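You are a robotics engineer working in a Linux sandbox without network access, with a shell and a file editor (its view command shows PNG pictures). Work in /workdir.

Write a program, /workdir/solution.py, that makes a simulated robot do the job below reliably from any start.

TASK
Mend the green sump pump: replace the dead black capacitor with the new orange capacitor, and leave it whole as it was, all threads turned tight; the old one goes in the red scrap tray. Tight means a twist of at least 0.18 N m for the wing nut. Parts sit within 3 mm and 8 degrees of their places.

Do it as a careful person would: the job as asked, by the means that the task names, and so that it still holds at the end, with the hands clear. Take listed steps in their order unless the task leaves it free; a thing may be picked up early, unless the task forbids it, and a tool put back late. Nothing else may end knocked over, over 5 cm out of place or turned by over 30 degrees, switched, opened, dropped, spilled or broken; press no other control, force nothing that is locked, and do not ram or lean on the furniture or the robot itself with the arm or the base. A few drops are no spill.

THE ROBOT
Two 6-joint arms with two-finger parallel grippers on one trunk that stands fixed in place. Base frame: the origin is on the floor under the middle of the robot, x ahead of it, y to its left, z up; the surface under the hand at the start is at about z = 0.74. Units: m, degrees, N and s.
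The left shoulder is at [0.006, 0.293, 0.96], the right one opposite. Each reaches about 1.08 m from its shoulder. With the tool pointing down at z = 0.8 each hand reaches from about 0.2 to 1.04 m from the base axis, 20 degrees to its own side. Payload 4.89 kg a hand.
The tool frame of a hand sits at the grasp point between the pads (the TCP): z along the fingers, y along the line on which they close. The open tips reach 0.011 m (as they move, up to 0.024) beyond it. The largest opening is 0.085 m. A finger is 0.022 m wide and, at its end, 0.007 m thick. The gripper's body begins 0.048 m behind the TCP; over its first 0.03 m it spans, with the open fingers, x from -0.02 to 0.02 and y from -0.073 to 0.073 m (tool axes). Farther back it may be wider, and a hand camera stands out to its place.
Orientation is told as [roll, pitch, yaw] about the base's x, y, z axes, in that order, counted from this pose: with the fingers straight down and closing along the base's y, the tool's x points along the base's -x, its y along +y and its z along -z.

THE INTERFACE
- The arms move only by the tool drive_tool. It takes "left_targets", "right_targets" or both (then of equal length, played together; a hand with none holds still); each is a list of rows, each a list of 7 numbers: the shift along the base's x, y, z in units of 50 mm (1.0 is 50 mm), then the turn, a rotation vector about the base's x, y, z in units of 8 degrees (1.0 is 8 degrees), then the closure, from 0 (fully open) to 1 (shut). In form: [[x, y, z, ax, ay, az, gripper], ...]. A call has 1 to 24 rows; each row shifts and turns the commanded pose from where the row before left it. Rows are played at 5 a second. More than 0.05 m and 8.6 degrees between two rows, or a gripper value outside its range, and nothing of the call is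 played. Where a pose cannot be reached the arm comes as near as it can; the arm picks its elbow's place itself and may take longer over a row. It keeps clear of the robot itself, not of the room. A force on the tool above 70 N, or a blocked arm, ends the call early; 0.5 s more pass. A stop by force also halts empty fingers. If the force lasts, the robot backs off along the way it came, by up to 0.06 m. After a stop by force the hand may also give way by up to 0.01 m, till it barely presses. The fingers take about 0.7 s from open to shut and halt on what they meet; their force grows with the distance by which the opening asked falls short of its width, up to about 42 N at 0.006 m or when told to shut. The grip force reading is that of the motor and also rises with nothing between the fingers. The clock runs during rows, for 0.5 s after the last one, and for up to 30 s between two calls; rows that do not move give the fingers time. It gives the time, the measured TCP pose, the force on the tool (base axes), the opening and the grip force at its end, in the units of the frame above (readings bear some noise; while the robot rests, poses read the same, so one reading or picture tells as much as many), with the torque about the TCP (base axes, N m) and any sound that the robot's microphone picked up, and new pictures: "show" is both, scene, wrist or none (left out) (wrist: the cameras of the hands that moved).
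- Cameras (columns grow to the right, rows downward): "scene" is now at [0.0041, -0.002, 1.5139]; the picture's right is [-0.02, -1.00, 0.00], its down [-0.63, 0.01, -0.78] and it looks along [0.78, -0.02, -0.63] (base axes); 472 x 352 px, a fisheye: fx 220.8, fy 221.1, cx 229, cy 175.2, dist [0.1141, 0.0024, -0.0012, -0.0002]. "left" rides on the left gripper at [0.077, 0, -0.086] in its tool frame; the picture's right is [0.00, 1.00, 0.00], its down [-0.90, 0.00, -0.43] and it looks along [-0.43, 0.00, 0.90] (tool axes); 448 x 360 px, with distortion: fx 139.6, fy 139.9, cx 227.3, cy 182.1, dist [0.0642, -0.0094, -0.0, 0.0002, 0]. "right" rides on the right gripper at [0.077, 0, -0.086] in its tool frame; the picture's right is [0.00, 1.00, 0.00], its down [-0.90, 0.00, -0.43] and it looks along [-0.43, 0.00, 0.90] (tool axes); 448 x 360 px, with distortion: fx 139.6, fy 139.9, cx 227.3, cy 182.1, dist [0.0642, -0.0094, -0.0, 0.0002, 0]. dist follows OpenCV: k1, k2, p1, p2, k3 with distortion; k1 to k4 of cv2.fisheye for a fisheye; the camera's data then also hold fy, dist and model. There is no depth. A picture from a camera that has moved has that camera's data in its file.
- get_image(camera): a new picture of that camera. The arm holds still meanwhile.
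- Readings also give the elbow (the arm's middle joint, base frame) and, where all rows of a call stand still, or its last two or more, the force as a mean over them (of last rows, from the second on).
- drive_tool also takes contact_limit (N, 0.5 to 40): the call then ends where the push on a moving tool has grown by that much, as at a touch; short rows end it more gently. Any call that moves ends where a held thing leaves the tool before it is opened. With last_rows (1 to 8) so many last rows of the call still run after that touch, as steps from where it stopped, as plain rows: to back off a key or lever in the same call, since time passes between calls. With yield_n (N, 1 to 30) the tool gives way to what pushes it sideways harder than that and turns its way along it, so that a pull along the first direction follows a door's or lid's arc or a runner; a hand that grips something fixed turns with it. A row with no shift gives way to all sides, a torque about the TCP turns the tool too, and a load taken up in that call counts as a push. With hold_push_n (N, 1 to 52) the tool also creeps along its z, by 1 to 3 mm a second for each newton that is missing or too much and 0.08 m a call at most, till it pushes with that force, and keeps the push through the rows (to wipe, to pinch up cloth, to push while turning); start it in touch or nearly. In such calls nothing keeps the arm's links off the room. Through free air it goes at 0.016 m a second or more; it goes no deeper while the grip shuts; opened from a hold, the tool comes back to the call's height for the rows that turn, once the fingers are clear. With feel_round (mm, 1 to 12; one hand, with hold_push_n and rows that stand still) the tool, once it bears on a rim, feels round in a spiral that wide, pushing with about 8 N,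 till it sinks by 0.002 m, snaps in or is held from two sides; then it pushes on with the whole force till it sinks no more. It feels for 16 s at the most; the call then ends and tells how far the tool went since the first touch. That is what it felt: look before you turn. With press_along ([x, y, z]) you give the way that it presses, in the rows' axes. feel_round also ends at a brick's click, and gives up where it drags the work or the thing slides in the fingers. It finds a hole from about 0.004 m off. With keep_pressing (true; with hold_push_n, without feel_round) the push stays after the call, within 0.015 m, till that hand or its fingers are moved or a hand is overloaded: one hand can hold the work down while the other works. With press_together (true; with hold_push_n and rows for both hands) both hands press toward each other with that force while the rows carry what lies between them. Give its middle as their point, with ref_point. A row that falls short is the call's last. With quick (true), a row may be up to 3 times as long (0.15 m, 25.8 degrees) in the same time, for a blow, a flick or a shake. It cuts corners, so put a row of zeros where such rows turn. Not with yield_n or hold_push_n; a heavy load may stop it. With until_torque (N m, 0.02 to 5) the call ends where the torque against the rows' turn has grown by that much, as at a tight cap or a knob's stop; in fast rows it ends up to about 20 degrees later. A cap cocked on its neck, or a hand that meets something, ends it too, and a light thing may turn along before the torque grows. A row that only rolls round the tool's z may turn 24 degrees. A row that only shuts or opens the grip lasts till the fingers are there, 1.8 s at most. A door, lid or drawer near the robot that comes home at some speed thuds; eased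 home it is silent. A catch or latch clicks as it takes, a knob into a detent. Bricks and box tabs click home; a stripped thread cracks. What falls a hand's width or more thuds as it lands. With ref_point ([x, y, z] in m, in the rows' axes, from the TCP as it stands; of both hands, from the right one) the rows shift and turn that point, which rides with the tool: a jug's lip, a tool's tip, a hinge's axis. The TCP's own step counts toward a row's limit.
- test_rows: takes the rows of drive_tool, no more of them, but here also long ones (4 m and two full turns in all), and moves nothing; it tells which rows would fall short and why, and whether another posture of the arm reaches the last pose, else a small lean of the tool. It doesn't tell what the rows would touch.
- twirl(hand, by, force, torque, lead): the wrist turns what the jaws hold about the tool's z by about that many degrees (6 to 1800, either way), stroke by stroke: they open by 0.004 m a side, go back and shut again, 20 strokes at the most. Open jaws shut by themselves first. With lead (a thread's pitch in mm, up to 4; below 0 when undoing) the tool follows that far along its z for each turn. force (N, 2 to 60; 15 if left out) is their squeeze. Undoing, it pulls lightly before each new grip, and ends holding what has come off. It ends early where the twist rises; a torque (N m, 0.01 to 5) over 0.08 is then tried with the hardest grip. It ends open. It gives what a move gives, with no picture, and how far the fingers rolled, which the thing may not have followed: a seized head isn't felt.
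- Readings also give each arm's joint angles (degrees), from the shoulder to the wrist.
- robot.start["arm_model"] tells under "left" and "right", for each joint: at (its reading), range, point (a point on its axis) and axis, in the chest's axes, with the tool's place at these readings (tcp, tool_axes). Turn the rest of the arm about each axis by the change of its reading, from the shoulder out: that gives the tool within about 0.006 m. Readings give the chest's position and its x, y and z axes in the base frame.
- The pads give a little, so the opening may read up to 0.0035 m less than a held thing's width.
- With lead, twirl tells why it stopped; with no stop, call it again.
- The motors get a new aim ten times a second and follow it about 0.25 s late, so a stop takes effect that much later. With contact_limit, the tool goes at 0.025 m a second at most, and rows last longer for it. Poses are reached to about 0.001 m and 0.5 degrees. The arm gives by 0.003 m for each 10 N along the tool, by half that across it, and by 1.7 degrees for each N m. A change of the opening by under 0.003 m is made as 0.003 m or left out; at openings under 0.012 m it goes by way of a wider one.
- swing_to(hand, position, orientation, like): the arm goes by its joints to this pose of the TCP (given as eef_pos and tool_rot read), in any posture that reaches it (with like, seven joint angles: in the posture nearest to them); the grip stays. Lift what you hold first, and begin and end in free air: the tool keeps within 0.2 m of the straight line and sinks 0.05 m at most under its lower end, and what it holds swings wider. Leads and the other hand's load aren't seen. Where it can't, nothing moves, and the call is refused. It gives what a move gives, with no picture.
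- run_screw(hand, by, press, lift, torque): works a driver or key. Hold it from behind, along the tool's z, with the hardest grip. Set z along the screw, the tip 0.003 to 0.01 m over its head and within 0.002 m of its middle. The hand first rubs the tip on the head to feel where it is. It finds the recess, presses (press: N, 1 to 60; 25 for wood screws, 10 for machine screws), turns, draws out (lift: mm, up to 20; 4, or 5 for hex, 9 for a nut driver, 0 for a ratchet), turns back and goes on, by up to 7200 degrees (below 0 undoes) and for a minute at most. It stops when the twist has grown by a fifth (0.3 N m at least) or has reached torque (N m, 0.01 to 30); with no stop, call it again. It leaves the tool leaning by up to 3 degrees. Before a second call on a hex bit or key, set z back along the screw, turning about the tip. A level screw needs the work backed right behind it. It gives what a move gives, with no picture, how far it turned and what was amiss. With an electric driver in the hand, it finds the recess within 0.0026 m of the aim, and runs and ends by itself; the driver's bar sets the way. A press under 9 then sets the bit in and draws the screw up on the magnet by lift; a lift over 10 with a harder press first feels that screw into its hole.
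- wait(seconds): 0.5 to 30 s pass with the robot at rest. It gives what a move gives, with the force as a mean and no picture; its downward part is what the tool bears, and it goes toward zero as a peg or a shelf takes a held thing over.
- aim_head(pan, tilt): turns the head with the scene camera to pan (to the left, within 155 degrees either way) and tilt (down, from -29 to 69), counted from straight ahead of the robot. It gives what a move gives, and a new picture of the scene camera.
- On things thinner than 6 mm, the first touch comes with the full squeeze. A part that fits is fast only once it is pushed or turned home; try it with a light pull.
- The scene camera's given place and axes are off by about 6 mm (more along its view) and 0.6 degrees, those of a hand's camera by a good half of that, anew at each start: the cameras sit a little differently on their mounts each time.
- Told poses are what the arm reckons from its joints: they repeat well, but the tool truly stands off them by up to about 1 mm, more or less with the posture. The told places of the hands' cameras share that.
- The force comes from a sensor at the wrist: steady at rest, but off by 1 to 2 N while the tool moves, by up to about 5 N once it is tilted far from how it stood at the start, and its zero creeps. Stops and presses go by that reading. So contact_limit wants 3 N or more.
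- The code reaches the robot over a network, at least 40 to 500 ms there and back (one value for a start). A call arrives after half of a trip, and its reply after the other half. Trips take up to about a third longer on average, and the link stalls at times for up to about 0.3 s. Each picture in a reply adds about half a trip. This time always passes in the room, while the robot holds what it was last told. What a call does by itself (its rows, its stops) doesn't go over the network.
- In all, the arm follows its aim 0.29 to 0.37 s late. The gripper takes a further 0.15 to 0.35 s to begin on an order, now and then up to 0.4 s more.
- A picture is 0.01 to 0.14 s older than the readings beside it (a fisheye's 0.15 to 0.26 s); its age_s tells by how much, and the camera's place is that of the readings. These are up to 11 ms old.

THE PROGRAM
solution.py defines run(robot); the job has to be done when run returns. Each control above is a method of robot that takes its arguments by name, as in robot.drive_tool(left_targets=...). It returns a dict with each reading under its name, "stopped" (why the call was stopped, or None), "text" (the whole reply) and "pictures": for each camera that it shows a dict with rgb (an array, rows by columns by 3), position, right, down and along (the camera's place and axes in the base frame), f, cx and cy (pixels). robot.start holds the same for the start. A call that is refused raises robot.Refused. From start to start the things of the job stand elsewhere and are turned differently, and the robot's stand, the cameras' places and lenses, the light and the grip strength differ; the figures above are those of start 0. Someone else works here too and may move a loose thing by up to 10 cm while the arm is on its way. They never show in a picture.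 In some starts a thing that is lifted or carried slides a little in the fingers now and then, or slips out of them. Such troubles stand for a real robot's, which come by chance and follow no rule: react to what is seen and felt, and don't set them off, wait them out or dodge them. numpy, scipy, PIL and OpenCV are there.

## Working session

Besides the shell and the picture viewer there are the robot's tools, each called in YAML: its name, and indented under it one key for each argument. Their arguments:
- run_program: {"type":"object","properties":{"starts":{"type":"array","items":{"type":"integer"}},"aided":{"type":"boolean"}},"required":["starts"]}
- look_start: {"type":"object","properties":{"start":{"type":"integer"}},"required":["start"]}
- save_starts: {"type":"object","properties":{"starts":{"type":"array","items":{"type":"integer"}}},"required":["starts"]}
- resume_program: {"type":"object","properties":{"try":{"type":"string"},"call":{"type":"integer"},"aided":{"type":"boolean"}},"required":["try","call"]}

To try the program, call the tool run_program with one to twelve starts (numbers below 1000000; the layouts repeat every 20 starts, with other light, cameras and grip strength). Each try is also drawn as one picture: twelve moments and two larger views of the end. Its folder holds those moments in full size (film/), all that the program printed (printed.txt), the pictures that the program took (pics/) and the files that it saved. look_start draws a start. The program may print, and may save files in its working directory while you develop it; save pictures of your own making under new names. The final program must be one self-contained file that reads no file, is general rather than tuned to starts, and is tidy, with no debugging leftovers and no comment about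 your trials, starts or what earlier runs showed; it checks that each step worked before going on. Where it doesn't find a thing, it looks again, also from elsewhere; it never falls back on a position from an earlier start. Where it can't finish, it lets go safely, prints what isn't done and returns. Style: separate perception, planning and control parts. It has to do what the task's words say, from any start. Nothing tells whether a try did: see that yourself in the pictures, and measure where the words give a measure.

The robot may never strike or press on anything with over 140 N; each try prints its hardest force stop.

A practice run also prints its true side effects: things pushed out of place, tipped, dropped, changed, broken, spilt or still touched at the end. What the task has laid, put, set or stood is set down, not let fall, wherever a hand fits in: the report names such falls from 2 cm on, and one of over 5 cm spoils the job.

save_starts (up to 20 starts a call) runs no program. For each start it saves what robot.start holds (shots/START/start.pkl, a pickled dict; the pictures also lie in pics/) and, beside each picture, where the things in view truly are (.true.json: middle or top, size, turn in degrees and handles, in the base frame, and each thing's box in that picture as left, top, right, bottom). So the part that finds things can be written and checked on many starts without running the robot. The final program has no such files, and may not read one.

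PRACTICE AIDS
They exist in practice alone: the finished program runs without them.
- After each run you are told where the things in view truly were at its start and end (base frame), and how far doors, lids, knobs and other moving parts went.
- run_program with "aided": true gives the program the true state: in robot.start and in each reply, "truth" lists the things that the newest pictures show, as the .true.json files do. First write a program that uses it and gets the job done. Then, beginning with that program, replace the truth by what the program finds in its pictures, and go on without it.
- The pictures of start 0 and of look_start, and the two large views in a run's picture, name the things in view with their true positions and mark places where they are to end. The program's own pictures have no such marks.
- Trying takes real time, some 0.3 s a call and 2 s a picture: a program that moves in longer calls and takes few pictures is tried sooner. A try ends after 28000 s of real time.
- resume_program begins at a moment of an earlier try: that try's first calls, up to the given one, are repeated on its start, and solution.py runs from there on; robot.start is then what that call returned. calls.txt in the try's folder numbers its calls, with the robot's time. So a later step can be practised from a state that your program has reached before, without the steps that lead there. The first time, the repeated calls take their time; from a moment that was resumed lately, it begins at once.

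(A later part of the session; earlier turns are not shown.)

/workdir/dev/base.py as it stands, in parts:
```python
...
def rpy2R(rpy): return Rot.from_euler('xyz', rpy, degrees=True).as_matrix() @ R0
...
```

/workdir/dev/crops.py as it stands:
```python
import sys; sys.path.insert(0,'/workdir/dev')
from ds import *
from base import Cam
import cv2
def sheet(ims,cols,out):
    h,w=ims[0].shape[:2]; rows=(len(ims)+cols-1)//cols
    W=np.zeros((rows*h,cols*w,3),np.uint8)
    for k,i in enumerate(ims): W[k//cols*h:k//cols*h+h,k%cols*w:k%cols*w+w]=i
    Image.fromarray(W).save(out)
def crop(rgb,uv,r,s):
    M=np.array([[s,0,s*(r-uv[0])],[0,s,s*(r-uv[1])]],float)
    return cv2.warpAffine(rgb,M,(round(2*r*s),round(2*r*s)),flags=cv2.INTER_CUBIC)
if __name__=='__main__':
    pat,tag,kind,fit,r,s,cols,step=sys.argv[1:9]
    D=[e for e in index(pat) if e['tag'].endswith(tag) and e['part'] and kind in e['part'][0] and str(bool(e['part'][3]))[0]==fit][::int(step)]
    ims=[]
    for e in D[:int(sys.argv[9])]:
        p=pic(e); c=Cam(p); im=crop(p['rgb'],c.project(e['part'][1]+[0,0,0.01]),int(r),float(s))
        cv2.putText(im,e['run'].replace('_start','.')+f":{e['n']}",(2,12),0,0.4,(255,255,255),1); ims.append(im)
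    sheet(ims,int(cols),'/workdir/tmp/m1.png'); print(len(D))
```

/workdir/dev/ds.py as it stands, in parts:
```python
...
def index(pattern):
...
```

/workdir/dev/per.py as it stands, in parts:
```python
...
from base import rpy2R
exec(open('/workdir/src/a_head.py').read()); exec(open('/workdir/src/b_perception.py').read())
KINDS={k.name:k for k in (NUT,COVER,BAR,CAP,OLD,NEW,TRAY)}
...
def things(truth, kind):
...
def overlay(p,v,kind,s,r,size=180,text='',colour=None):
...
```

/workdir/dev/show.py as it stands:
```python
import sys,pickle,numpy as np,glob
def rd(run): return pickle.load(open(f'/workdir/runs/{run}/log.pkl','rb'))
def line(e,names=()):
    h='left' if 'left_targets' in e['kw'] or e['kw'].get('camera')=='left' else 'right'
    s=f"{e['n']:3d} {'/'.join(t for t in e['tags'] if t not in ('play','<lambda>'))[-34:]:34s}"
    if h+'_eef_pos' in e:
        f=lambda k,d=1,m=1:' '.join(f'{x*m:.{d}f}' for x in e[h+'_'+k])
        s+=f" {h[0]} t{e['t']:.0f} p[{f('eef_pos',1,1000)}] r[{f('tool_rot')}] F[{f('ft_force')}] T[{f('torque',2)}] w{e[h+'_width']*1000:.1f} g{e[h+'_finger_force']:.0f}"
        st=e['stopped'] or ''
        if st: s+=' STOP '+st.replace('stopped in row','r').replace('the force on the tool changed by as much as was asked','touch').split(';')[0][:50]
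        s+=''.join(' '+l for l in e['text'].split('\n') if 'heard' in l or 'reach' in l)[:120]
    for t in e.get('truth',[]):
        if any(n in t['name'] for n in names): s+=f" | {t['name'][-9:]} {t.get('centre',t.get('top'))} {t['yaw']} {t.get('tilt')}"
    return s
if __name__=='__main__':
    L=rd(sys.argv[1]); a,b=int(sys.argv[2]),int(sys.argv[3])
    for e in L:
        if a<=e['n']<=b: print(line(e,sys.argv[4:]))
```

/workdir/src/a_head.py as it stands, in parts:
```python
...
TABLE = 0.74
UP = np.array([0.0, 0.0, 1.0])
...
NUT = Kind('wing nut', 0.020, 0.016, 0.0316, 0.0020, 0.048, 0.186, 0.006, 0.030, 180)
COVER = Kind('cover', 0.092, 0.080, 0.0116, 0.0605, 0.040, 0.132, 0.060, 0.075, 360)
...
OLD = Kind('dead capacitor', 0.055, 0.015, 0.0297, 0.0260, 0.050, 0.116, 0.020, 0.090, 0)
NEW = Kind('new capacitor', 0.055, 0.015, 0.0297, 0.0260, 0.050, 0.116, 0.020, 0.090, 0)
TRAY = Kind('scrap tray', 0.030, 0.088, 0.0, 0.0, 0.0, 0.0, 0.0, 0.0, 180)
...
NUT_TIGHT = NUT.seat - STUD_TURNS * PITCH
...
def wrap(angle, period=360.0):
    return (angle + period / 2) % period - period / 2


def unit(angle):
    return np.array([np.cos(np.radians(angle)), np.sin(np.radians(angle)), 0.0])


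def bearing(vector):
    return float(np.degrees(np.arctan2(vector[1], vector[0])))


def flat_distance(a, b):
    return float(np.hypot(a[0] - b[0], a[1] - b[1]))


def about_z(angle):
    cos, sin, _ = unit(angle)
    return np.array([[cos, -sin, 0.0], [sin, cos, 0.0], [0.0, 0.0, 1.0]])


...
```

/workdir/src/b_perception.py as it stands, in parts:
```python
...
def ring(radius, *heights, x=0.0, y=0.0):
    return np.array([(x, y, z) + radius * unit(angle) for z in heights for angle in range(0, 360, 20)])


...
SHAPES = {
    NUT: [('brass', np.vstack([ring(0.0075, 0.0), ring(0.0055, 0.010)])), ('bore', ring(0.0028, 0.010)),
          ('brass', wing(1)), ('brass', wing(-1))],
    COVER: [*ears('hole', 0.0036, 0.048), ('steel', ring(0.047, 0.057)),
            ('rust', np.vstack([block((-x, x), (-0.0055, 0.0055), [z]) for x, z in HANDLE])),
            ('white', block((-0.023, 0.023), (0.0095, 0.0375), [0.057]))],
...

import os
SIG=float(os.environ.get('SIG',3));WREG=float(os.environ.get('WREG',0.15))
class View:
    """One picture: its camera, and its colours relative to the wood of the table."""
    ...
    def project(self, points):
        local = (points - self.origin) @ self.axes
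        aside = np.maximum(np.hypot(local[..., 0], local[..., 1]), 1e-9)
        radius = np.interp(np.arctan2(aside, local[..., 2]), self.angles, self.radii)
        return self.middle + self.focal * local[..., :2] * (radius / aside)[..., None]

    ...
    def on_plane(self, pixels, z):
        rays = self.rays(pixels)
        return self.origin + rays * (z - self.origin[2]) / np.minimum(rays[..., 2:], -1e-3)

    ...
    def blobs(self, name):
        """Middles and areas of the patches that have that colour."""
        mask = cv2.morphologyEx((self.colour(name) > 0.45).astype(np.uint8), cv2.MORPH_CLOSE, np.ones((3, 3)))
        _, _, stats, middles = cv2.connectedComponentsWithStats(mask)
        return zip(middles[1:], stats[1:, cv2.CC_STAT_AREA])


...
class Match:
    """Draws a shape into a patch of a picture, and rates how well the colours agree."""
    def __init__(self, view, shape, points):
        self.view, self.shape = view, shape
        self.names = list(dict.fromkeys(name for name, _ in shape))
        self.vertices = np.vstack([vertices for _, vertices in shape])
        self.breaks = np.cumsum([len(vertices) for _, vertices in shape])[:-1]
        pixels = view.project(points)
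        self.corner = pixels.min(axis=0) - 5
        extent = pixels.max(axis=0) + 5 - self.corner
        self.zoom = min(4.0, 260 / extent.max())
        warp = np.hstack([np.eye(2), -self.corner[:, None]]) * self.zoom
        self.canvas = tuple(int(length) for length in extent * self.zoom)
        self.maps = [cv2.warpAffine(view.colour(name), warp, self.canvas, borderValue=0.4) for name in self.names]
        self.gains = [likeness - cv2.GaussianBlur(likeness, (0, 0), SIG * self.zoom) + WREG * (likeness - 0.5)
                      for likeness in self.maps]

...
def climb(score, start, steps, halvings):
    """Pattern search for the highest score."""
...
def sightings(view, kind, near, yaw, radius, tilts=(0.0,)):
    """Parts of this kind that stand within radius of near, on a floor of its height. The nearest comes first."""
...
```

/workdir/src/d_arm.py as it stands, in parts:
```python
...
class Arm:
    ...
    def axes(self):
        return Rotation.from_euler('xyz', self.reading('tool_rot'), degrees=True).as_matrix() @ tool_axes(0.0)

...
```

View /workdir/tmp/m1.png

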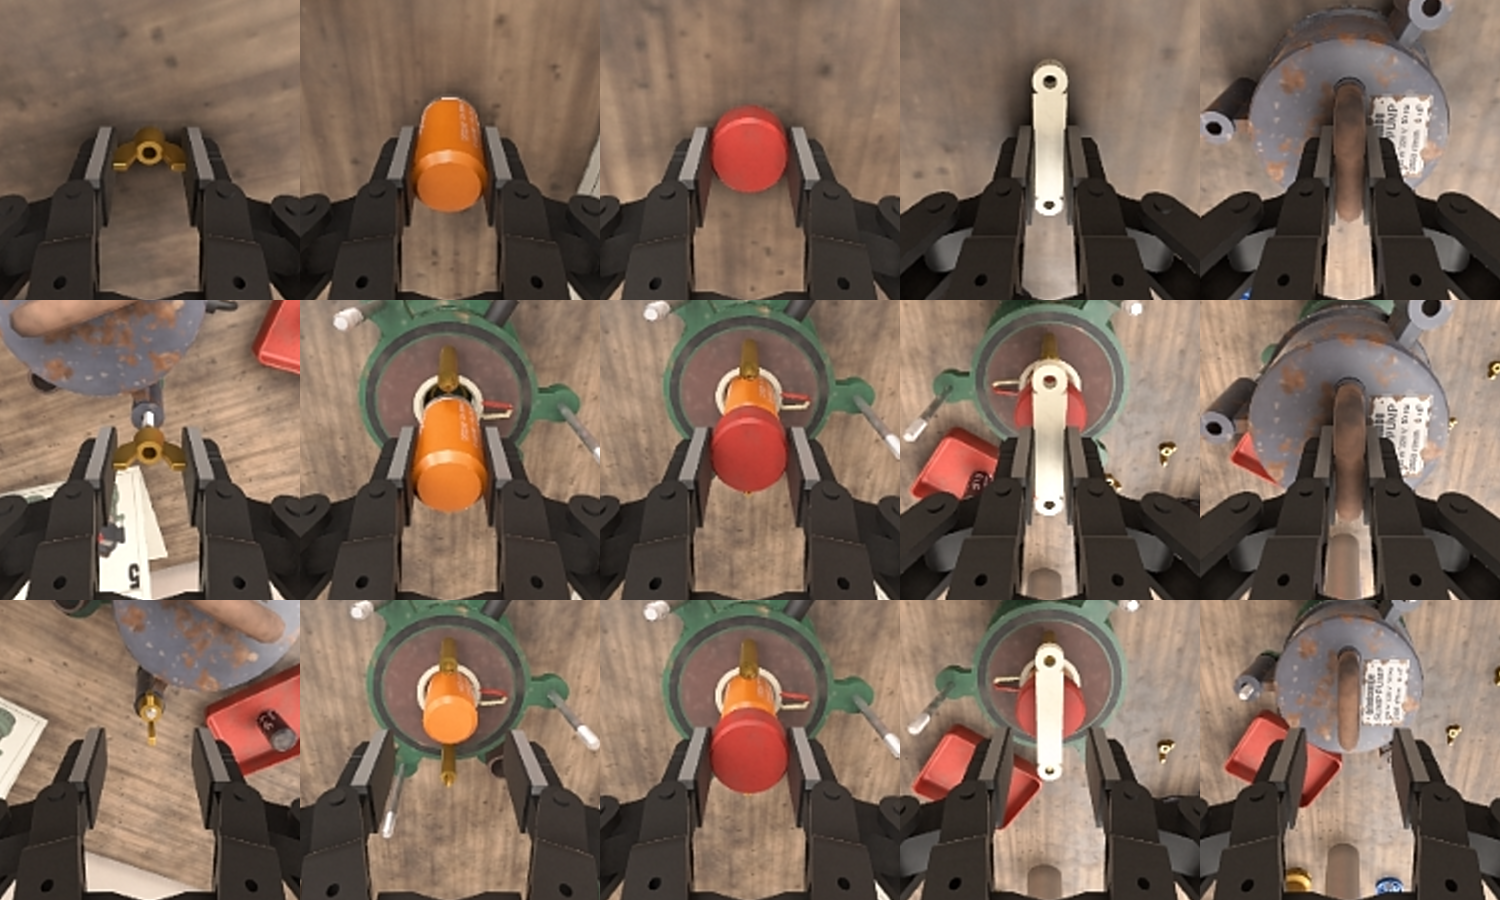

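```bash
cd /workdir; python3 - <<'E'
s=open('src/b_perception.py').read()
s=s.replace("""import os
SIG=float(os.environ.get('SIG',3));WREG=float(os.environ.get('WREG',0.15))
""","")
s=s.replace("SIG * self.zoom) + WREG * (likeness - 0.5)","3 * self.zoom) + 0.15 * (likeness - 0.5)")
open('src/b_perception.py','w').write(s)
E
cat > dev/t6.py <<'E'
from per import *
D=[e for e in index('021*')+index('018*') if e['tag'].startswith('survey')]
runs=sorted(set(e['run'] for e in D))
for r in runs:
    E=[e for e in D if e['run']==r]
    T=sum([e['truth'] for e in E],[]); C=things(T,COVER)[0][0]*[1,1,0]+[0,0,TABLE]
    out=r[1:].replace('_start','.')
    t0=time.time()
    V=[View(pic(e)) for e in E]
    for kind in (NEW,TRAY):
        tp=things(T,kind); tp=tp[0][0] if tp else C
        out+=f' | {kind.name[:3]}'
        for v in V:
            S=sightings(v,kind,C,0,0.5)
            good=[s for s in S if flat_distance(s.pos,tp)<0.04]; bad=[s for s in S if flat_distance(s.pos,tp)>=0.04]
            out+=' '+(f'{good[0].quality*10:.0f}:{flat_distance(good[0].pos,tp)*1000:.0f}' if good else '-')+(f'!{max(s.quality for s in bad)*10:.0f}' if bad else '')
    print(out,f'{time.time()-t0:.1f}s')
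E
cd dev; python3 t6.py
```

```text
18.0 | new 7:2!2 9:4 - - 9:2 9:6 5:5 9:2 | scr 9:2 8:1 8:4 7:2 5:3 6:1 7:4 8:2 0.9s
18.1 | new 8:12 9:2 7:3 7:2 8:4 8:1 8:3 8:3!2 | scr 9:14 9:3 6:21 6:4 8:2 9:3 4:21 5:18 1.0s
18.12 | new - - 9:3 7:2 8:4 - 6:2 - | scr 9:18 8:2 9:4 6:3 7:5 8:1 7:4 7:5 0.9s
18.17 | new 7:27!2 8:3 5:2 7:2 5:7 8:4 6:5 -!3 | scr 9:20 9:3 6:17 7:1 8:12 9:2 3:19 4:29 1.0s
18.18 | new 8:16 7:3!2 - 4:5 6:9 7:3!2 7:3!3 3:1!3 | scr 9:17 9:3 7:5 8:3 8:5 9:4 4:20 - 0.9s
18.19 | new 8:20 5:7 - 3:8!3 4:2 8:5 - 7:6 | scr 9:22 8:7 9:8 7:8 6:3 8:7 7:9 8:6 0.9s
18.2 | new - - 9:4 8:1 5:8 4:4 4:5 3:15 | scr 9:12 8:6 7:4 4:5 6:3 8:5 6:5 8:5 1.0s
18.5 | new 8:18!4 8:8!4 9:5!2 9:8 - - 8:10 9:4 | scr 9:15 9:2 7:9 9:5 9:10 9:4 - - 0.8s
18.6 | new -!3 8:5 9:3 8:3!3 9:5 - 3:7 7:6 | scr 9:4 9:5 8:2 5:5 7:3 9:3 5:5 6:6 1.0s
18.9 | new 8:19 9:3 8:8 9:4 9:7 9:1 9:4!3 9:5 | scr 9:19 9:6 7:5 9:6 8:1 9:6 4:22 - 0.9s
21.20 | new 7:34!2 9:5 - - 9:3 9:5 6:8 9:2 | scr 9:21 8:6 8:5 7:6 5:2 7:5 7:7 7:5 0.9s
21.21 | new 8:7!3 9:3 8:2 4:5 8:3 8:2 8:3 9:2 | scr 9:6 9:5 6:22 6:6 8:0 9:5 3:22 6:23 1.0s
21.22 | new - - 5:3 7:3 - 3:7 3:1 - | scr 9:11 8:6 6:6 4:4 5:4 7:5 5:1 7:6 1.0s
21.23 | new 8:9 6:2 2:9 5:2 5:9 5:2 - - | scr 9:8 7:6 7:6 6:6 5:19 5:5 6:7 7:5 1.0s
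21.24 | new 7:10!2 9:1 - 8:1 5:14 9:3 6:6 8:2 | scr 9:11 8:4 8:5 7:4 6:5 8:2 8:4 8:7 1.0s
21.25 | new 7:15 8:7 8:5 7:7 - - 8:6 7:6 | scr 9:11 9:7 7:7 9:5 8:7 9:7 - - 0.9s
21.27 | new 7:11!2 8:13 8:4 9:12 - - 8:3 9:12!2 | scr 9:13 8:3 6:14 6:6 6:10 8:3 5:14 7:9 0.9s
21.28 | new 8:20!3 8:6!2 -!2 3:5!2 7:5!3 8:8 7:11!3 9:6 | scr 9:21 8:4 6:8 7:4 5:7 7:4 7:7 6:6 1.1s
21.29 | new 8:7 9:4!2 8:3 9:4 9:3 9:3 9:2 7:4 | scr 9:15 9:4 7:2 9:5 8:2 9:4 4:25 - 1.0s
21.30 | new - 5:23 9:3 8:2 6:4 - 4:6 -!3 | scr 9:7 9:6 8:3 9:6 8:3 9:5 4:19 - 1.0s
21.31 | new 7:6!4 8:4 9:5 9:3!2 - - 9:5 8:4 | scr 9:10 9:6 7:5 8:6 8:3 9:6 - - 0.9s
21.33 | new 7:9!3 8:3!2 9:6!3 8:2!3 7:8 7:2 3:8!3 - | scr 9:12 7:3 7:8 6:3 4:5 7:2 6:9 6:1 1.0s
```

```bash
cd /workdir; cat > dev/t7.py <<'E'
from per import *
D=[e for e in index('021*')+index('018*') if e['tag']=='survey']
runs=sorted(set(e['run'] for e in D))
for r in runs:
    E=[e for e in D if e['run']==r]
    T=sum([e['truth'] for e in E],[]); C=things(T,COVER)[0][0]*[1,1,0]+[0,0,TABLE]
    out=r[1:].replace('_start','.')
    v,w=[View(pic(e)) for e in E]
    for m,a in v.blobs('green'):
        spot=v.on_plane(m,TABLE+0.06)
        ex=cv2.contourArea(cv2.convexHull(v.project(ring(0.06,TABLE,TABLE+0.13,x=spot[0],y=spot[1])).astype(np.float32)))
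        if a/ex>0.12: out+=f' [{(spot-C)[0]*1000:.0f},{(spot-C)[1]*1000:.0f} {a/ex:.2f}]'
    t0=time.time()
    S=sightings(w,COVER,C+[0.02,0.02,COVER.seat],0,0.08)
    out+=' | '+' '.join(f'({(s.pos-C)[0]*1000:.1f},{(s.pos-C)[1]*1000:.1f},{s.yaw:.0f},{s.quality:.2f})' for s in S)
    for k in range(3):
        st=C+0.068*unit(120*k)+UP*NUT_TIGHT
        S=sightings(w,NUT,st+[0.004,0.004,0],0,0.015)
        out+=' | '+' '.join(f'({(s.pos-st)[0]*1000:.1f},{(s.pos-st)[1]*1000:.1f},{s.quality:.2f})' for s in S[:1])
    print(out,f'{time.time()-t0:.1f}s')
E
cd dev; python3 t7.py
```

```text
18.0 [11,1401 3.00] [-36,2 0.60] | (-0.2,-0.9,86,0.58) | (2.4,-1.2,0.67) | (1.4,0.2,0.79) | (0.8,-2.4,0.64) 0.4s
18.1 [474230,-513141 649.00] [465502,-520643 1281.38] [451974,-534647 1897.39] [105,1372 1.75] [-42,0 0.57] | (-0.1,1.1,87,0.58) | (-0.5,1.3,0.67) | (1.7,0.0,0.75) | (2.1,1.9,0.68) 0.5s
18.12 [164,1440 1.77] [-24,16 0.53] | (-4.1,2.3,86,0.61) | (-4.1,2.2,0.63) | (-2.1,1.7,0.74) | (-2.1,2.6,0.62) 0.4s
18.17 [166,1391 1.63] [-13,-13 0.58] [-603,582 0.12] | (-5.0,0.9,86,0.57) | (-7.0,-0.1,0.66) | (-2.9,-0.8,0.76) | (-3.6,2.9,0.69) 0.5s
18.18 [2188,-3443 6.08] [142,1405 1.84] [-18,4 0.59] | (0.0,-0.4,90,0.56) | (2.8,-0.6,0.63) | (0.6,0.8,0.77) | (0.3,-2.1,0.69) 0.4s
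18.19 [216,1446 1.24] [-28,20 0.52] | (-3.5,0.8,88,0.63) | (-0.9,1.4,0.61) | (-3.5,2.9,0.77) | (-3.0,-1.1,0.60) 0.4s
18.2 [186,1374 1.49] [-25,-12 0.55] | (-2.7,-2.9,88,0.62) | (-1.5,-2.5,0.65) | (-1.8,-2.9,0.71) | (-1.2,-3.8,0.66) 0.4s
18.5 [263,1403 0.77] [-24,-2 0.54] | (-1.2,-1.0,92,0.65) | (2.7,-2.0,0.71) | (-1.4,1.0,0.73) | (-1.9,-4.6,0.71) 0.4s
18.6 [214,1388 0.98] [-33,0 0.53] | (-1.7,1.0,90,0.67) | (-0.2,1.4,0.57) | (-1.2,2.5,0.62) | (-0.1,-0.5,0.59) 0.5s
18.9 [165,1408 1.42] [-18,6 0.57] | (-1.0,-2.8,86,0.57) | (-2.0,-2.6,0.67) | (2.1,-3.4,0.65) | (1.5,-0.5,0.71) 0.5s
21.20 [17,1408 2.78] [-6,-6 0.60] | (-2.3,-1.7,89,0.62) | (-1.1,-1.4,0.61) | (-0.7,-2.0,0.77) | (-0.1,-2.0,0.62) 0.5s
21.21 [485092,-503151 658.53] [477469,-510100 650.98] [469028,-517520 321.81] [457177,-529447 954.34] [460301,-527174 319.07] [101,1364 1.66] [-31,-2 0.59] | (-3.7,0.5,88,0.62) | (-2.4,1.1,0.54) | (-2.7,0.9,0.67) | (-2.2,-0.1,0.61) 0.4s
21.22 [208,1421 1.28] [-36,5 0.54] | (-1.6,-3.9,88,0.60) | (-1.1,-4.3,0.60) | (0.3,-4.2,0.65) | (-0.2,-3.2,0.65) 0.4s
21.23 [137,1369 1.68] [-46,6 0.48] | (-3.8,2.0,91,0.58) | (-1.6,1.2,0.73) | (-2.8,2.7,0.77) | (-2.9,0.2,0.68) 0.4s
21.24 [159,1425 1.69] [-29,6 0.56] | (-3.2,-0.7,87,0.62) | (-3.9,-1.4,0.57) | (-0.5,-1.5,0.73) | (-1.6,0.6,0.57) 0.5s
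21.25 [468531,-518156 321.50] [222,1356 1.05] [-27,-11 0.50] | (-6.6,-0.2,90,0.60) | (-6.1,-1.3,0.69) | (-4.6,-0.7,0.75) | (-4.9,-0.7,0.69) 0.4s
21.27 [483889,504195 656.10] [1571,-2577 1.33] [1852,-3527 0.36] [60,1399 2.37] [-41,8 0.59] | (1.6,-3.6,88,0.57) | (6.6,-3.9,0.61) | (1.0,0.9,0.78) | (0.2,-7.5,0.60) 0.5s
21.28 [154,1410 1.87] [-13,2 0.60] | (4.5,0.7,88,0.68) | (6.6,1.0,0.50) | (5.3,1.2,0.63) | (6.0,-0.3,0.51) 0.5s
21.29 [464214,-521782 2236.16] [472599,-515037 1293.86] [116,1336 1.59] [-41,-13 0.55] | (-0.4,-2.9,87,0.56) | (-0.6,-2.5,0.69) | (0.7,-3.8,0.70) | (1.6,-2.3,0.70) 0.4s
21.30 [452437,-534009 315.87] [196,1387 1.53] [-34,-6 0.51] | (-2.7,2.0,88,0.61) | (-1.8,2.3,0.62) | (-1.4,2.8,0.75) | (-1.3,1.4,0.63) 0.5s
21.31 [174,1332 1.15] [-33,-8 0.51] | (1.0,-0.8,88,0.68) | (0.8,-0.8,0.62) | (3.5,-1.9,0.61) | (3.5,1.1,0.55) 0.5s
21.33 [456111,-530778 317.58] [70,1368 2.16] [-43,-1 0.53] | (-2.1,-0.9,90,0.69) | (0.2,-0.5,0.64) | (-2.4,0.1,0.65) | (-1.3,-2.3,0.65) 0.5s
```

```bash
cd /workdir; cat >> src/b_perception.py <<'E'


def sag(view, kind, pos, axes, down):
    """How far along down a held part is seen to be from the pose that it should have."""
    vertices = pos + np.vstack([piece for _, piece in SHAPES[kind]]) @ axes.T
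    match = Match(view, SHAPES[kind], np.vstack([vertices - 0.005 * down, vertices + 0.02 * down]))

    def score(state):
        return match.score(pos + state[0] * down + state[1] * axes[:, 1], axes)

    tries = [climb(score, (depth, 0.0), (0.002, 0.001), 4) for depth in (0.0, 0.006, 0.012)]
    return float(max(tries, key=lambda found: found[0])[1][0])
E
cat > dev/t8.py <<'E'
from per import *
from collections import defaultdict
D=index('021*')+index('020*')+index('019*')+index('018*')
res=defaultdict(list)
for a,b in zip(D,D[1:]):
    if not(a['tag'].endswith('grip') and a['load'] and b['load'] and b['run']==a['run'] and not b['tag'].endswith('grip')): continue
    kind=KINDS[a['load'][0]]; off=a['load'][1]; out=[];tr=[]
    Ra=rpy2R(a['rot']); yaw=bearing(-Ra[:,0]); turn=180*round(wrap(a['part'][2]-yaw)/180) if kind is COVER else 0
    att=Ra.T@about_z(yaw+turn)
    for e in (a,b):
        R=rpy2R(e['rot']); p=np.array(e['pos'])+R@off
        out.append(sag(View(pic(e)),kind,p,R@att,R[:,2]))
        T=things(e['truth'],kind)
        tr.append(min(((t[0]-p) for t in T),key=np.linalg.norm)@R[:,2] if T else np.nan)
    d=(out[1]-out[0])*1000; t=(tr[1]-tr[0])*1000
    res[kind.name,b['tag'].split('/')[-1]].append(d-t)
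    if abs(d-t)>1.6 or abs(t)>1.5: print(a['run'],b['n'],kind.name,b['tag'],f'{d:.1f} true {t:.1f}')
for k,v in res.items(): print(k,len(v),np.round([np.nanmean(v),np.nanstd(v),np.nanmax(np.abs(v))],2))
E
cd dev; python3 t8.py
```

```text
(no output)
```

```bash
cd /workdir/dev; sed -i "s/and a\['load'\] and b\['load'\]/and b['load']/; s/kind=KINDS\[a\['load'\]\[0\]\]; off=a\['load'\]\[1\]/kind=KINDS[b['load'][0]]; off=b['load'][1]/" t8.py; python3 t8.py
```

```text
021_start20 212 cushion cap refit 2.0 true -0.5
021_start21 187 dead capacitor scrap 7.0 true -0.2
021_start22 376 wing nut refit -1.0 true 1.0
021_start23 176 dead capacitor scrap 14.5 true 0.1
021_start24 177 dead capacitor scrap 2.8 true 0.1
021_start24 229 clamp bar refit 9.8 true -0.2
021_start27 175 dead capacitor scrap -3.3 true -0.2
021_start28 115 wing nut remove/set_down 1.0 true -0.8
021_start28 146 clamp bar remove/park/set_down 3.0 true 4.7
021_start28 178 dead capacitor scrap -9.5 true 0.2
021_start28 316 cover refit 1.7 true 2.7
021_start29 186 dead capacitor scrap -3.3 true 0.1
021_start30 177 dead capacitor scrap 11.5 true -0.1
021_start31 152 clamp bar remove/park/set_down -4.8 true -0.9
021_start31 184 dead capacitor scrap -2.0 true -0.1
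021_start31 217 cushion cap refit 2.8 true 0.0
021_start33 146 clamp bar remove/park/set_down 8.2 true -0.8
021_start33 178 dead capacitor scrap -2.7 true -0.5
020_start1 186 dead capacitor scrap 6.5 true -0.1
020_start1 238 clamp bar refit 7.5 true -0.1
020_start12 175 dead capacitor scrap 18.0 true 0.1
020_start12 224 clamp bar refit 2.5 true 0.1
020_start3 176 dead capacitor scrap 19.3 true 0.4
020_start3 225 clamp bar refit 10.8 true -0.1
019_start1 186 dead capacitor scrap 6.8 true -0.2
019_start12 176 dead capacitor scrap 22.3 true 0.4
019_start17 186 dead capacitor scrap 4.2 true 0.3
019_start18 146 clamp bar remove/park/set_down -6.5 true -0.8
019_start18 179 dead capacitor scrap/park/set_down -2.5 true -0.6
019_start18 214 new capacitor refit -1.7 true 0.0
019_start2 140 cover remove/park/set_down -1.2 true 0.5
019_start2 189 dead capacitor scrap 3.5 true 0.2
019_start6 156 clamp bar remove/park/set_down 1.5 true -0.9
019_start6 189 dead capacitor scrap -5.5 true 0.0
019_start6 204 new capacitor refit -1.7 true 0.0
018_start1 186 dead capacitor scrap/park/set_down 7.8 true 0.6
018_start12 175 dead capacitor scrap/park/set_down 17.0 true -0.2
018_start17 187 dead capacitor scrap/park/set_down 10.0 true 0.1
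018_start18 180 dead capacitor scrap/park/set_down -3.0 true 0.2
018_start19 144 clamp bar remove/park/set_down 7.5 true -0.5
018_start2 170 cushion cap remove/park/set_down 1.5 true -0.4
018_start2 187 dead capacitor scrap/park/set_down 5.8 true 0.6
018_start5 191 dead capacitor scrap/park/set_down 1.5 true -0.5
018_start6 157 clamp bar remove/park/set_down 0.5 true -1.3
018_start6 191 dead capacitor scrap/park/set_down 4.5 true -0.3
018_start9 154 clamp bar remove/park/set_down -2.2 true -0.5
('wing nut', 'set_down') 91 [0.01 0.57 1.8 ]
('cover', 'set_down') 30 [-0.38  0.76  1.75]
('clamp bar', 'set_down') 30 [0.25 2.68 9.05]
('cushion cap', 'set_down') 29 [0.47 0.67 1.9 ]
('dead capacitor', 'scrap') 21 [ 4.2   8.33 21.85]
('new capacitor', 'refit') 22 [-0.44  0.63  1.75]
('cushion cap', 'refit') 16 [0.67 0.94 2.75]
('clamp bar', 'refit') 15 [ 2.4   3.66 10.85]
('cover', 'refit') 17 [-0.29  0.66  1.45]
('wing nut', 'refit') 46 [-0.15  0.69  1.99]
('dead capacitor', 'set_down') 9 [ 4.54  6.03 17.2 ]
```

```bash
cd /workdir; python3 - <<'E'
import sys; sys.path.insert(0,'dev')
from show import *
L=rd('021_start20')
for e in L:
    if 'snap_bar' in e['tags']: print(line(e,['bar'])[:230])
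import glob,os
for d in sorted(glob.glob('runs/021*')):
    L=rd(os.path.basename(d)); out=[]
    for e in L:
        if 'feel_in' in e['tags'] and 'lower' in e['tags']:
            h='left' if 'left_targets' in e['kw'] else 'right'
            out.append(f"{e['part'][0][:3] if e['part'][0][0]!='c' else e['part'][0][:2]}{(e[h+'_eef_pos'][2]+ (__import__('base').rpy2R(e[h+'_tool_rot'])@e['load'][1])[2]-0.74)*1000:.1f}/{e[h+'_ft_force'][2]:.0f}{'' if e['stopped'] else 'N'}")
    print(d[-2:],' '.join(out)[:200])
E
cat > dev/t9.py <<'E'
from per import *
D=[e for e in index('02*')+index('019*')+index('018*') if e['tag'].startswith('scrap') and e['cam']!='scene']
for e in D:
    if e['tag'].endswith('grip') or (e['tag'].endswith('measure') and e['part'][3]) or (e['load'] and 'set_down' in e['tag']): continue
    v=View(pic(e)); out=f"{e['run'][1:].replace('_start','.')}:{e['n']} {e['tag'][5:][-9:]:9s} {'L' if e['load'] else ' '}"
    for kind in (OLD,TRAY):
        T=things(e['truth'],kind)
        if not T or (kind is OLD and e['load']) or flat_distance(T[0][0],e['pos'])>0.15: continue
        tp=T[0][0]; S=sightings(v,kind,tp+[0.01,0.01,0],0,0.15)
        out+=f' | {kind.name[:3]} '+' '.join(f'({flat_distance(s.pos,tp)*1000:.0f},{s.quality:.2f})' for s in S[:4])
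    if int(e['run'][-1])%2 or 'park' in e['tag']: print(out)
E
cd dev; python3 t9.py
```

```text
237 persist/refit/snap_bar             r t590 p[844.9 -129.8 969.5] r[-0.1 0.0 89.7] F[0.2 -0.1 0.0] T[0.03 0.01 0.01] w0.0 g24 | clamp bar [0.845, -0.13, 0.921] -90.0 0
238 persist/refit/snap_bar/lower       r t593 p[844.8 -129.6 948.5] r[-0.1 0.0 89.7] F[-0.1 -0.3 1.3] T[0.05 -0.01 0.02] w0.0 g19 STOP r 11 (right hand): touch | clamp bar [0.845, -0.13, 0.921] -90.0 0
239 persist/refit/snap_bar             r t594 p[844.8 -129.5 948.5] r[-0.1 0.0 89.7] F[0.1 -0.2 4.3] T[0.03 0.02 0.03] w0.0 g20 | clamp bar [0.845, -0.13, 0.921] -90.0 0
240 persist/refit/snap_bar             r t596 p[844.9 -129.5 948.4] r[-0.2 0.0 89.7] F[-0.8 0.0 7.8] T[-0.02 -0.06 0.03] w0.0 g20 | clamp bar [0.845, -0.13, 0.921] -90.0 0
241 persist/refit/snap_bar             r t598 p[845.0 -129.4 948.3] r[-0.3 0.0 89.7] F[-0.9 -0.7 11.2] T[0.05 -0.02 0.02] w0.0 g20 | clamp bar [0.845, -0.13, 0.921] -90.0 0
242 persist/refit/snap_bar             r t599 p[845.0 -129.4 948.3] r[-0.3 0.0 89.7] F[-1.4 -0.8 14.8] T[0.03 0.01 0.05] w0.0 g20 | clamp bar [0.845, -0.13, 0.921] -90.0 0
243 persist/refit/snap_bar             r t601 p[845.0 -129.4 948.2] r[-0.4 0.0 89.8] F[-2.2 -0.8 17.9] T[0.00 -0.02 0.06] w0.0 g20 | clamp bar [0.845, -0.13, 0.92] -90.0 0
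244 persist/refit/snap_bar             r t603 p[845.0 -129.5 948.1] r[-0.5 0.0 89.8] F[-2.6 -1.0 21.3] T[0.01 0.00 0.07] w0.0 g20 | clamp bar [0.845, -0.13, 0.92] -90.0 0
245 persist/refit/snap_bar             r t604 p[844.8 -129.8 947.3] r[-0.4 0.0 89.7] F[-3.4 -2.3 23.2] T[0.05 0.08 0.05] w0.0 g20 heard: snap | clamp bar [0.845, -0.13, 0.919] -90.0 0
246 persist/refit/snap_bar             r t606 p[845.0 -129.7 966.4] r[-0.1 0.0 89.7] F[0.0 0.0 -0.3] T[0.03 -0.03 0.00] w0.0 g24 | clamp bar [0.845, -0.13, 0.919] -90.0 0
247 persist/refit/snap_bar             r t608 p[845.0 -129.7 966.4] r[-0.1 0.0 89.7] F[0.1 -0.1 -0.2] T[0.05 0.00 0.00] w34.1 g0 | clamp bar [0.845, -0.13, 0.919] -90.0 0
20 new115.8/1 cu168.4/0 cu168.9/0 cu166.6/-0 cu161.5/1 cl176.9/1 co139.9/-4N co132.1/-2 win186.2/0 win186.1/0 win190.3/-1 win190.6/0 win186.1/0
21 new116.0/0 cu168.7/1 cu169.9/0 cu168.5/1 cu168.7/1 cu168.9/0 cu169.9/1 cu167.9/0 cu161.8/1 cl176.7/1 co137.2/-4N co132.0/-3 win186.3/0 win185.9/0 win185.8/0
22 new116.1/0 cu169.0/-0 cu168.8/0 cu169.7/-0 cu169.5/-1 cu168.7/0 cu169.3/0 cu168.2/-1 cu166.8/-0 cu166.7/-1 cu167.3/-1 cu168.0/-1 cu162.5/0 cl177.2/-0 co139.2/-5N co132.4/-2 win186.2/-0 win186.3/-1 win
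23 new115.9/1 cu168.5/0 cu168.6/1 cu168.1/1 cu168.3/-0 cu161.9/1 cl176.8/1 co136.8/-4N co132.3/-2 win190.9/0 win190.3/1 win186.1/1 win186.5/0 win186.2/1
24 new115.9/2 cu167.9/0 cu166.5/0 cu166.5/-0 cu161.5/1 cl176.5/2 co139.3/-3N co131.9/0 win186.1/1 win190.0/0 win190.9/1 win186.2/0 win186.1/1
25 new115.9/1 cu168.4/2 cu168.5/1 cu169.8/1 cu169.4/1 cu168.7/1 cu168.9/1 cu168.9/0 cu168.7/0 cu168.3/0 cu168.6/1 cu167.2/1 cu166.8/2 cu168.6/0 cu168.6/1 cu166.7/1 cu165.5/1 cu164.8/0 cu167.7/1 cu167.3/1
27 new118.8/1 new131.5/-1 new118.7/1 new118.9/1 new118.8/1 new132.0/-0 new118.7/1 new118.6/1 new119.0/0 new132.1/0 new132.0/0 new131.8/0 new131.9/-0 new132.9/0 new132.1/-1 new131.7/-0 new131.2/-1 new119.
28 new115.9/1 cu167.4/0 cu161.3/1 cl177.1/1 co138.4/-0N co138.4/-2 co139.7/-3 co138.5/-2 co138.7/-2 co138.4/-2 co138.8/-3 co138.7/-2 co138.3/-3 co138.5/-2 co138.4/-2 co138.7/-2 co139.1/-2 co138.8/-2 co14
29 new116.2/1 cu168.8/1 cu167.3/-0 cu167.9/0 cu166.9/1 cu166.7/1 cu160.4/1 cl176.6/2 co137.5/-4N co132.0/-3 win186.1/1 win186.3/1 win186.3/1
30 new116.1/1 cu167.5/0 cu161.4/1 cl176.6/1 co137.2/-4N co132.0/-2 win185.9/1 win186.2/1 win186.0/-0
31 new115.8/0 cu167.9/0 cu161.4/1 cl177.3/0 co137.4/-4N co132.0/-2 win186.0/1 win186.2/0 win186.0/1
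33 new115.8/1 cu168.5/1 cu169.1/0 cu169.1/0 cu168.2/2 cu167.8/0 cu161.9/1 cl177.0/1 co137.0/-4N co131.8/-2 win186.4/1 win186.0/1 win186.4/1
20.1:186           L | scr (1,0.79) (1,0.80)
20.1:192 /set_down   | dea (1,0.49) (1,0.49) (65,0.24) | scr (1,0.79) (2,0.78)
20.1:391             | dea (11,0.29) (10,0.30) | scr (2,0.87) (1,0.87)
20.3:176           L | scr (4,0.81) (4,0.81)
20.3:182 /set_down   | dea (3,0.55) (3,0.55) | scr (4,0.81) (4,0.81)
20.3:373             | dea (6,0.37) (6,0.37) | scr (3,0.86) (3,0.86)
21.21:187           L | scr (2,0.78) (2,0.78)
21.21:193 /set_down   | dea (1,0.48) (1,0.47) (68,0.25) | scr (2,0.80) (2,0.79)
21.21:400             | dea (6,0.28) (6,0.28) (127,0.23) | scr (4,0.87) (4,0.86)
21.23:176           L | scr (5,0.81) (4,0.81)
21.23:182 /set_down   | dea (4,0.52) (4,0.52) | scr (6,0.80) (5,0.80)
21.23:385             | dea (7,0.27) (8,0.26) | scr (1,0.85) (1,0.85)
21.25:195           L | scr (6,0.81) (6,0.80)
21.25:201 /set_down   | dea (6,0.50) (5,0.50) | scr (6,0.82) (6,0.80)
21.25:442             | dea (2,0.25) (2,0.25) | scr (6,0.87) (6,0.86)
21.27:175           L | scr (7,0.62) (7,0.61)
21.27:181 /set_down   | dea (7,0.48) (6,0.48) | scr (5,0.78) (5,0.77)
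21.27:433             | dea (6,0.33) (5,0.33) | scr (4,0.86) (4,0.86)
21.29:186           L | scr (2,0.84) (2,0.84)
21.29:192 /set_down   | dea (2,0.53) (2,0.53) | scr (2,0.78) (3,0.78)
21.29:393             | dea (9,0.28) (9,0.27) | scr (3,0.88) (3,0.88)
21.31:184           L | scr (2,0.80) (2,0.79)
21.31:190 /set_down   | dea (1,0.50) (1,0.50) | scr (1,0.80) (1,0.78)
21.31:379             | dea (10,0.40) (11,0.40) (60,0.29) (144,0.37) | scr (3,0.83) (3,0.83)
21.33:178           L | scr (4,0.79) (4,0.79)
21.33:184 /set_down   | dea (2,0.47) (15,0.40) | scr (4,0.78) (4,0.78)
21.33:383             | dea (11,0.35) (11,0.35) (68,0.32) | scr (1,0.87) (1,0.87)
19.1:186           L | scr (1,0.80) (1,0.80)
19.1:192 /set_down   | dea (1,0.49) (1,0.48) (66,0.24) | scr (2,0.80) (1,0.78)
19.17:186           L | scr (6,0.77) (6,0.78)
19.17:192 /set_down   | dea (11,0.37) (7,0.51) | scr (6,0.79) (6,0.79)
19.18:183 /set_down   | dea (2,0.46) (2,0.46)
18.1:190 /set_down   | dea (0,0.59) (1,0.59)
18.12:179 /set_down   | dea (5,0.61) (5,0.61)
18.17:191 /set_down   | dea (7,0.53) (8,0.52)
18.18:184 /set_down   | dea (2,0.46) (2,0.46)
18.2:191 /set_down   | dea (4,0.39) (4,0.39)
18.5:195 /set_down   | dea (5,0.34)
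18.6:195 /set_down   | dea (5,0.37) (7,0.38) (94,0.23) | scr (4,0.32) (5,0.37)
18.9:189 /set_down   | dea (3,0.56) (3,0.56)
```

```bash
cd /workdir/dev; cat > t10.py <<'E'
from per import *
D={(e['run'],e['n']):e for e in index('02*')+index('018*')}
keys=[('020_start1',192),('021_start33',184),('021_start31',379),('021_start25',442),('018_start1',190),('018_start2',191),('018_start5',195),('018_start6',195)]
ims=[]
for col in (None,'black'):
  for k in keys:
    e=D[k]; p=pic(e); v=View(p); tp=things(e['truth'],OLD)[0][0]; s=sightings(v,OLD,tp,0,0.02)[0]
    ims.append(overlay(p,v,OLD,s,45,190,f'{s.quality:.2f}',col))
    if col:
        m=Match(v,SHAPES[OLD],tp+ring(0.03,0,0.06)); uv=np.rint(v.project(tp+np.array([[0,0,z] for z in (0.015,0.03,0.055)]))).astype(int)
        print(k,[np.round([t[y,x] for t in v.tones],2).tolist() for x,y in uv])
sheet(ims,8,'/workdir/tmp/m1.png')
E
python3 t10.py
```

```text
('020_start1', 192) [[0.36, 0.02, -0.93, -0.1], [-0.02, -0.04, -0.5, -0.1], [-0.1, -0.1, 0.14, -0.1]]
('021_start33', 184) [[0.18, -0.03, -0.66, -0.1], [-0.06, -0.09, -0.15, -0.1], [-0.08, -0.1, 0.1, -0.1]]
('021_start31', 379) [[0.03, -0.17, -0.36, -0.1], [-0.08, -0.14, -0.27, -0.1], [-0.06, -0.12, -0.14, -0.1]]
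('021_start25', 442) [[-0.03, -0.08, -0.26, -0.1], [-0.02, -0.06, -0.18, -0.1], [-0.02, -0.06, -0.27, -0.1]]
('018_start1', 190) [[0.04, -0.0, -0.85, -0.01], [-0.04, -0.06, -0.43, -0.0], [-0.11, -0.1, 0.21, 0.04]]
('018_start2', 191) [[-0.04, -0.02, -0.8, 0.02], [-0.09, -0.1, -0.03, 0.04], [-0.12, -0.1, 0.21, 0.12]]
('018_start5', 195) [[0.0, -0.04, -0.77, -0.01], [-0.05, -0.08, -0.45, -0.0], [-0.09, -0.14, -0.14, 0.02]]
('018_start6', 195) [[0.08, -0.01, -0.87, 0.05], [-0.02, -0.05, -0.44, 0.08], [-0.1, -0.12, 0.09, 0.15]]
```

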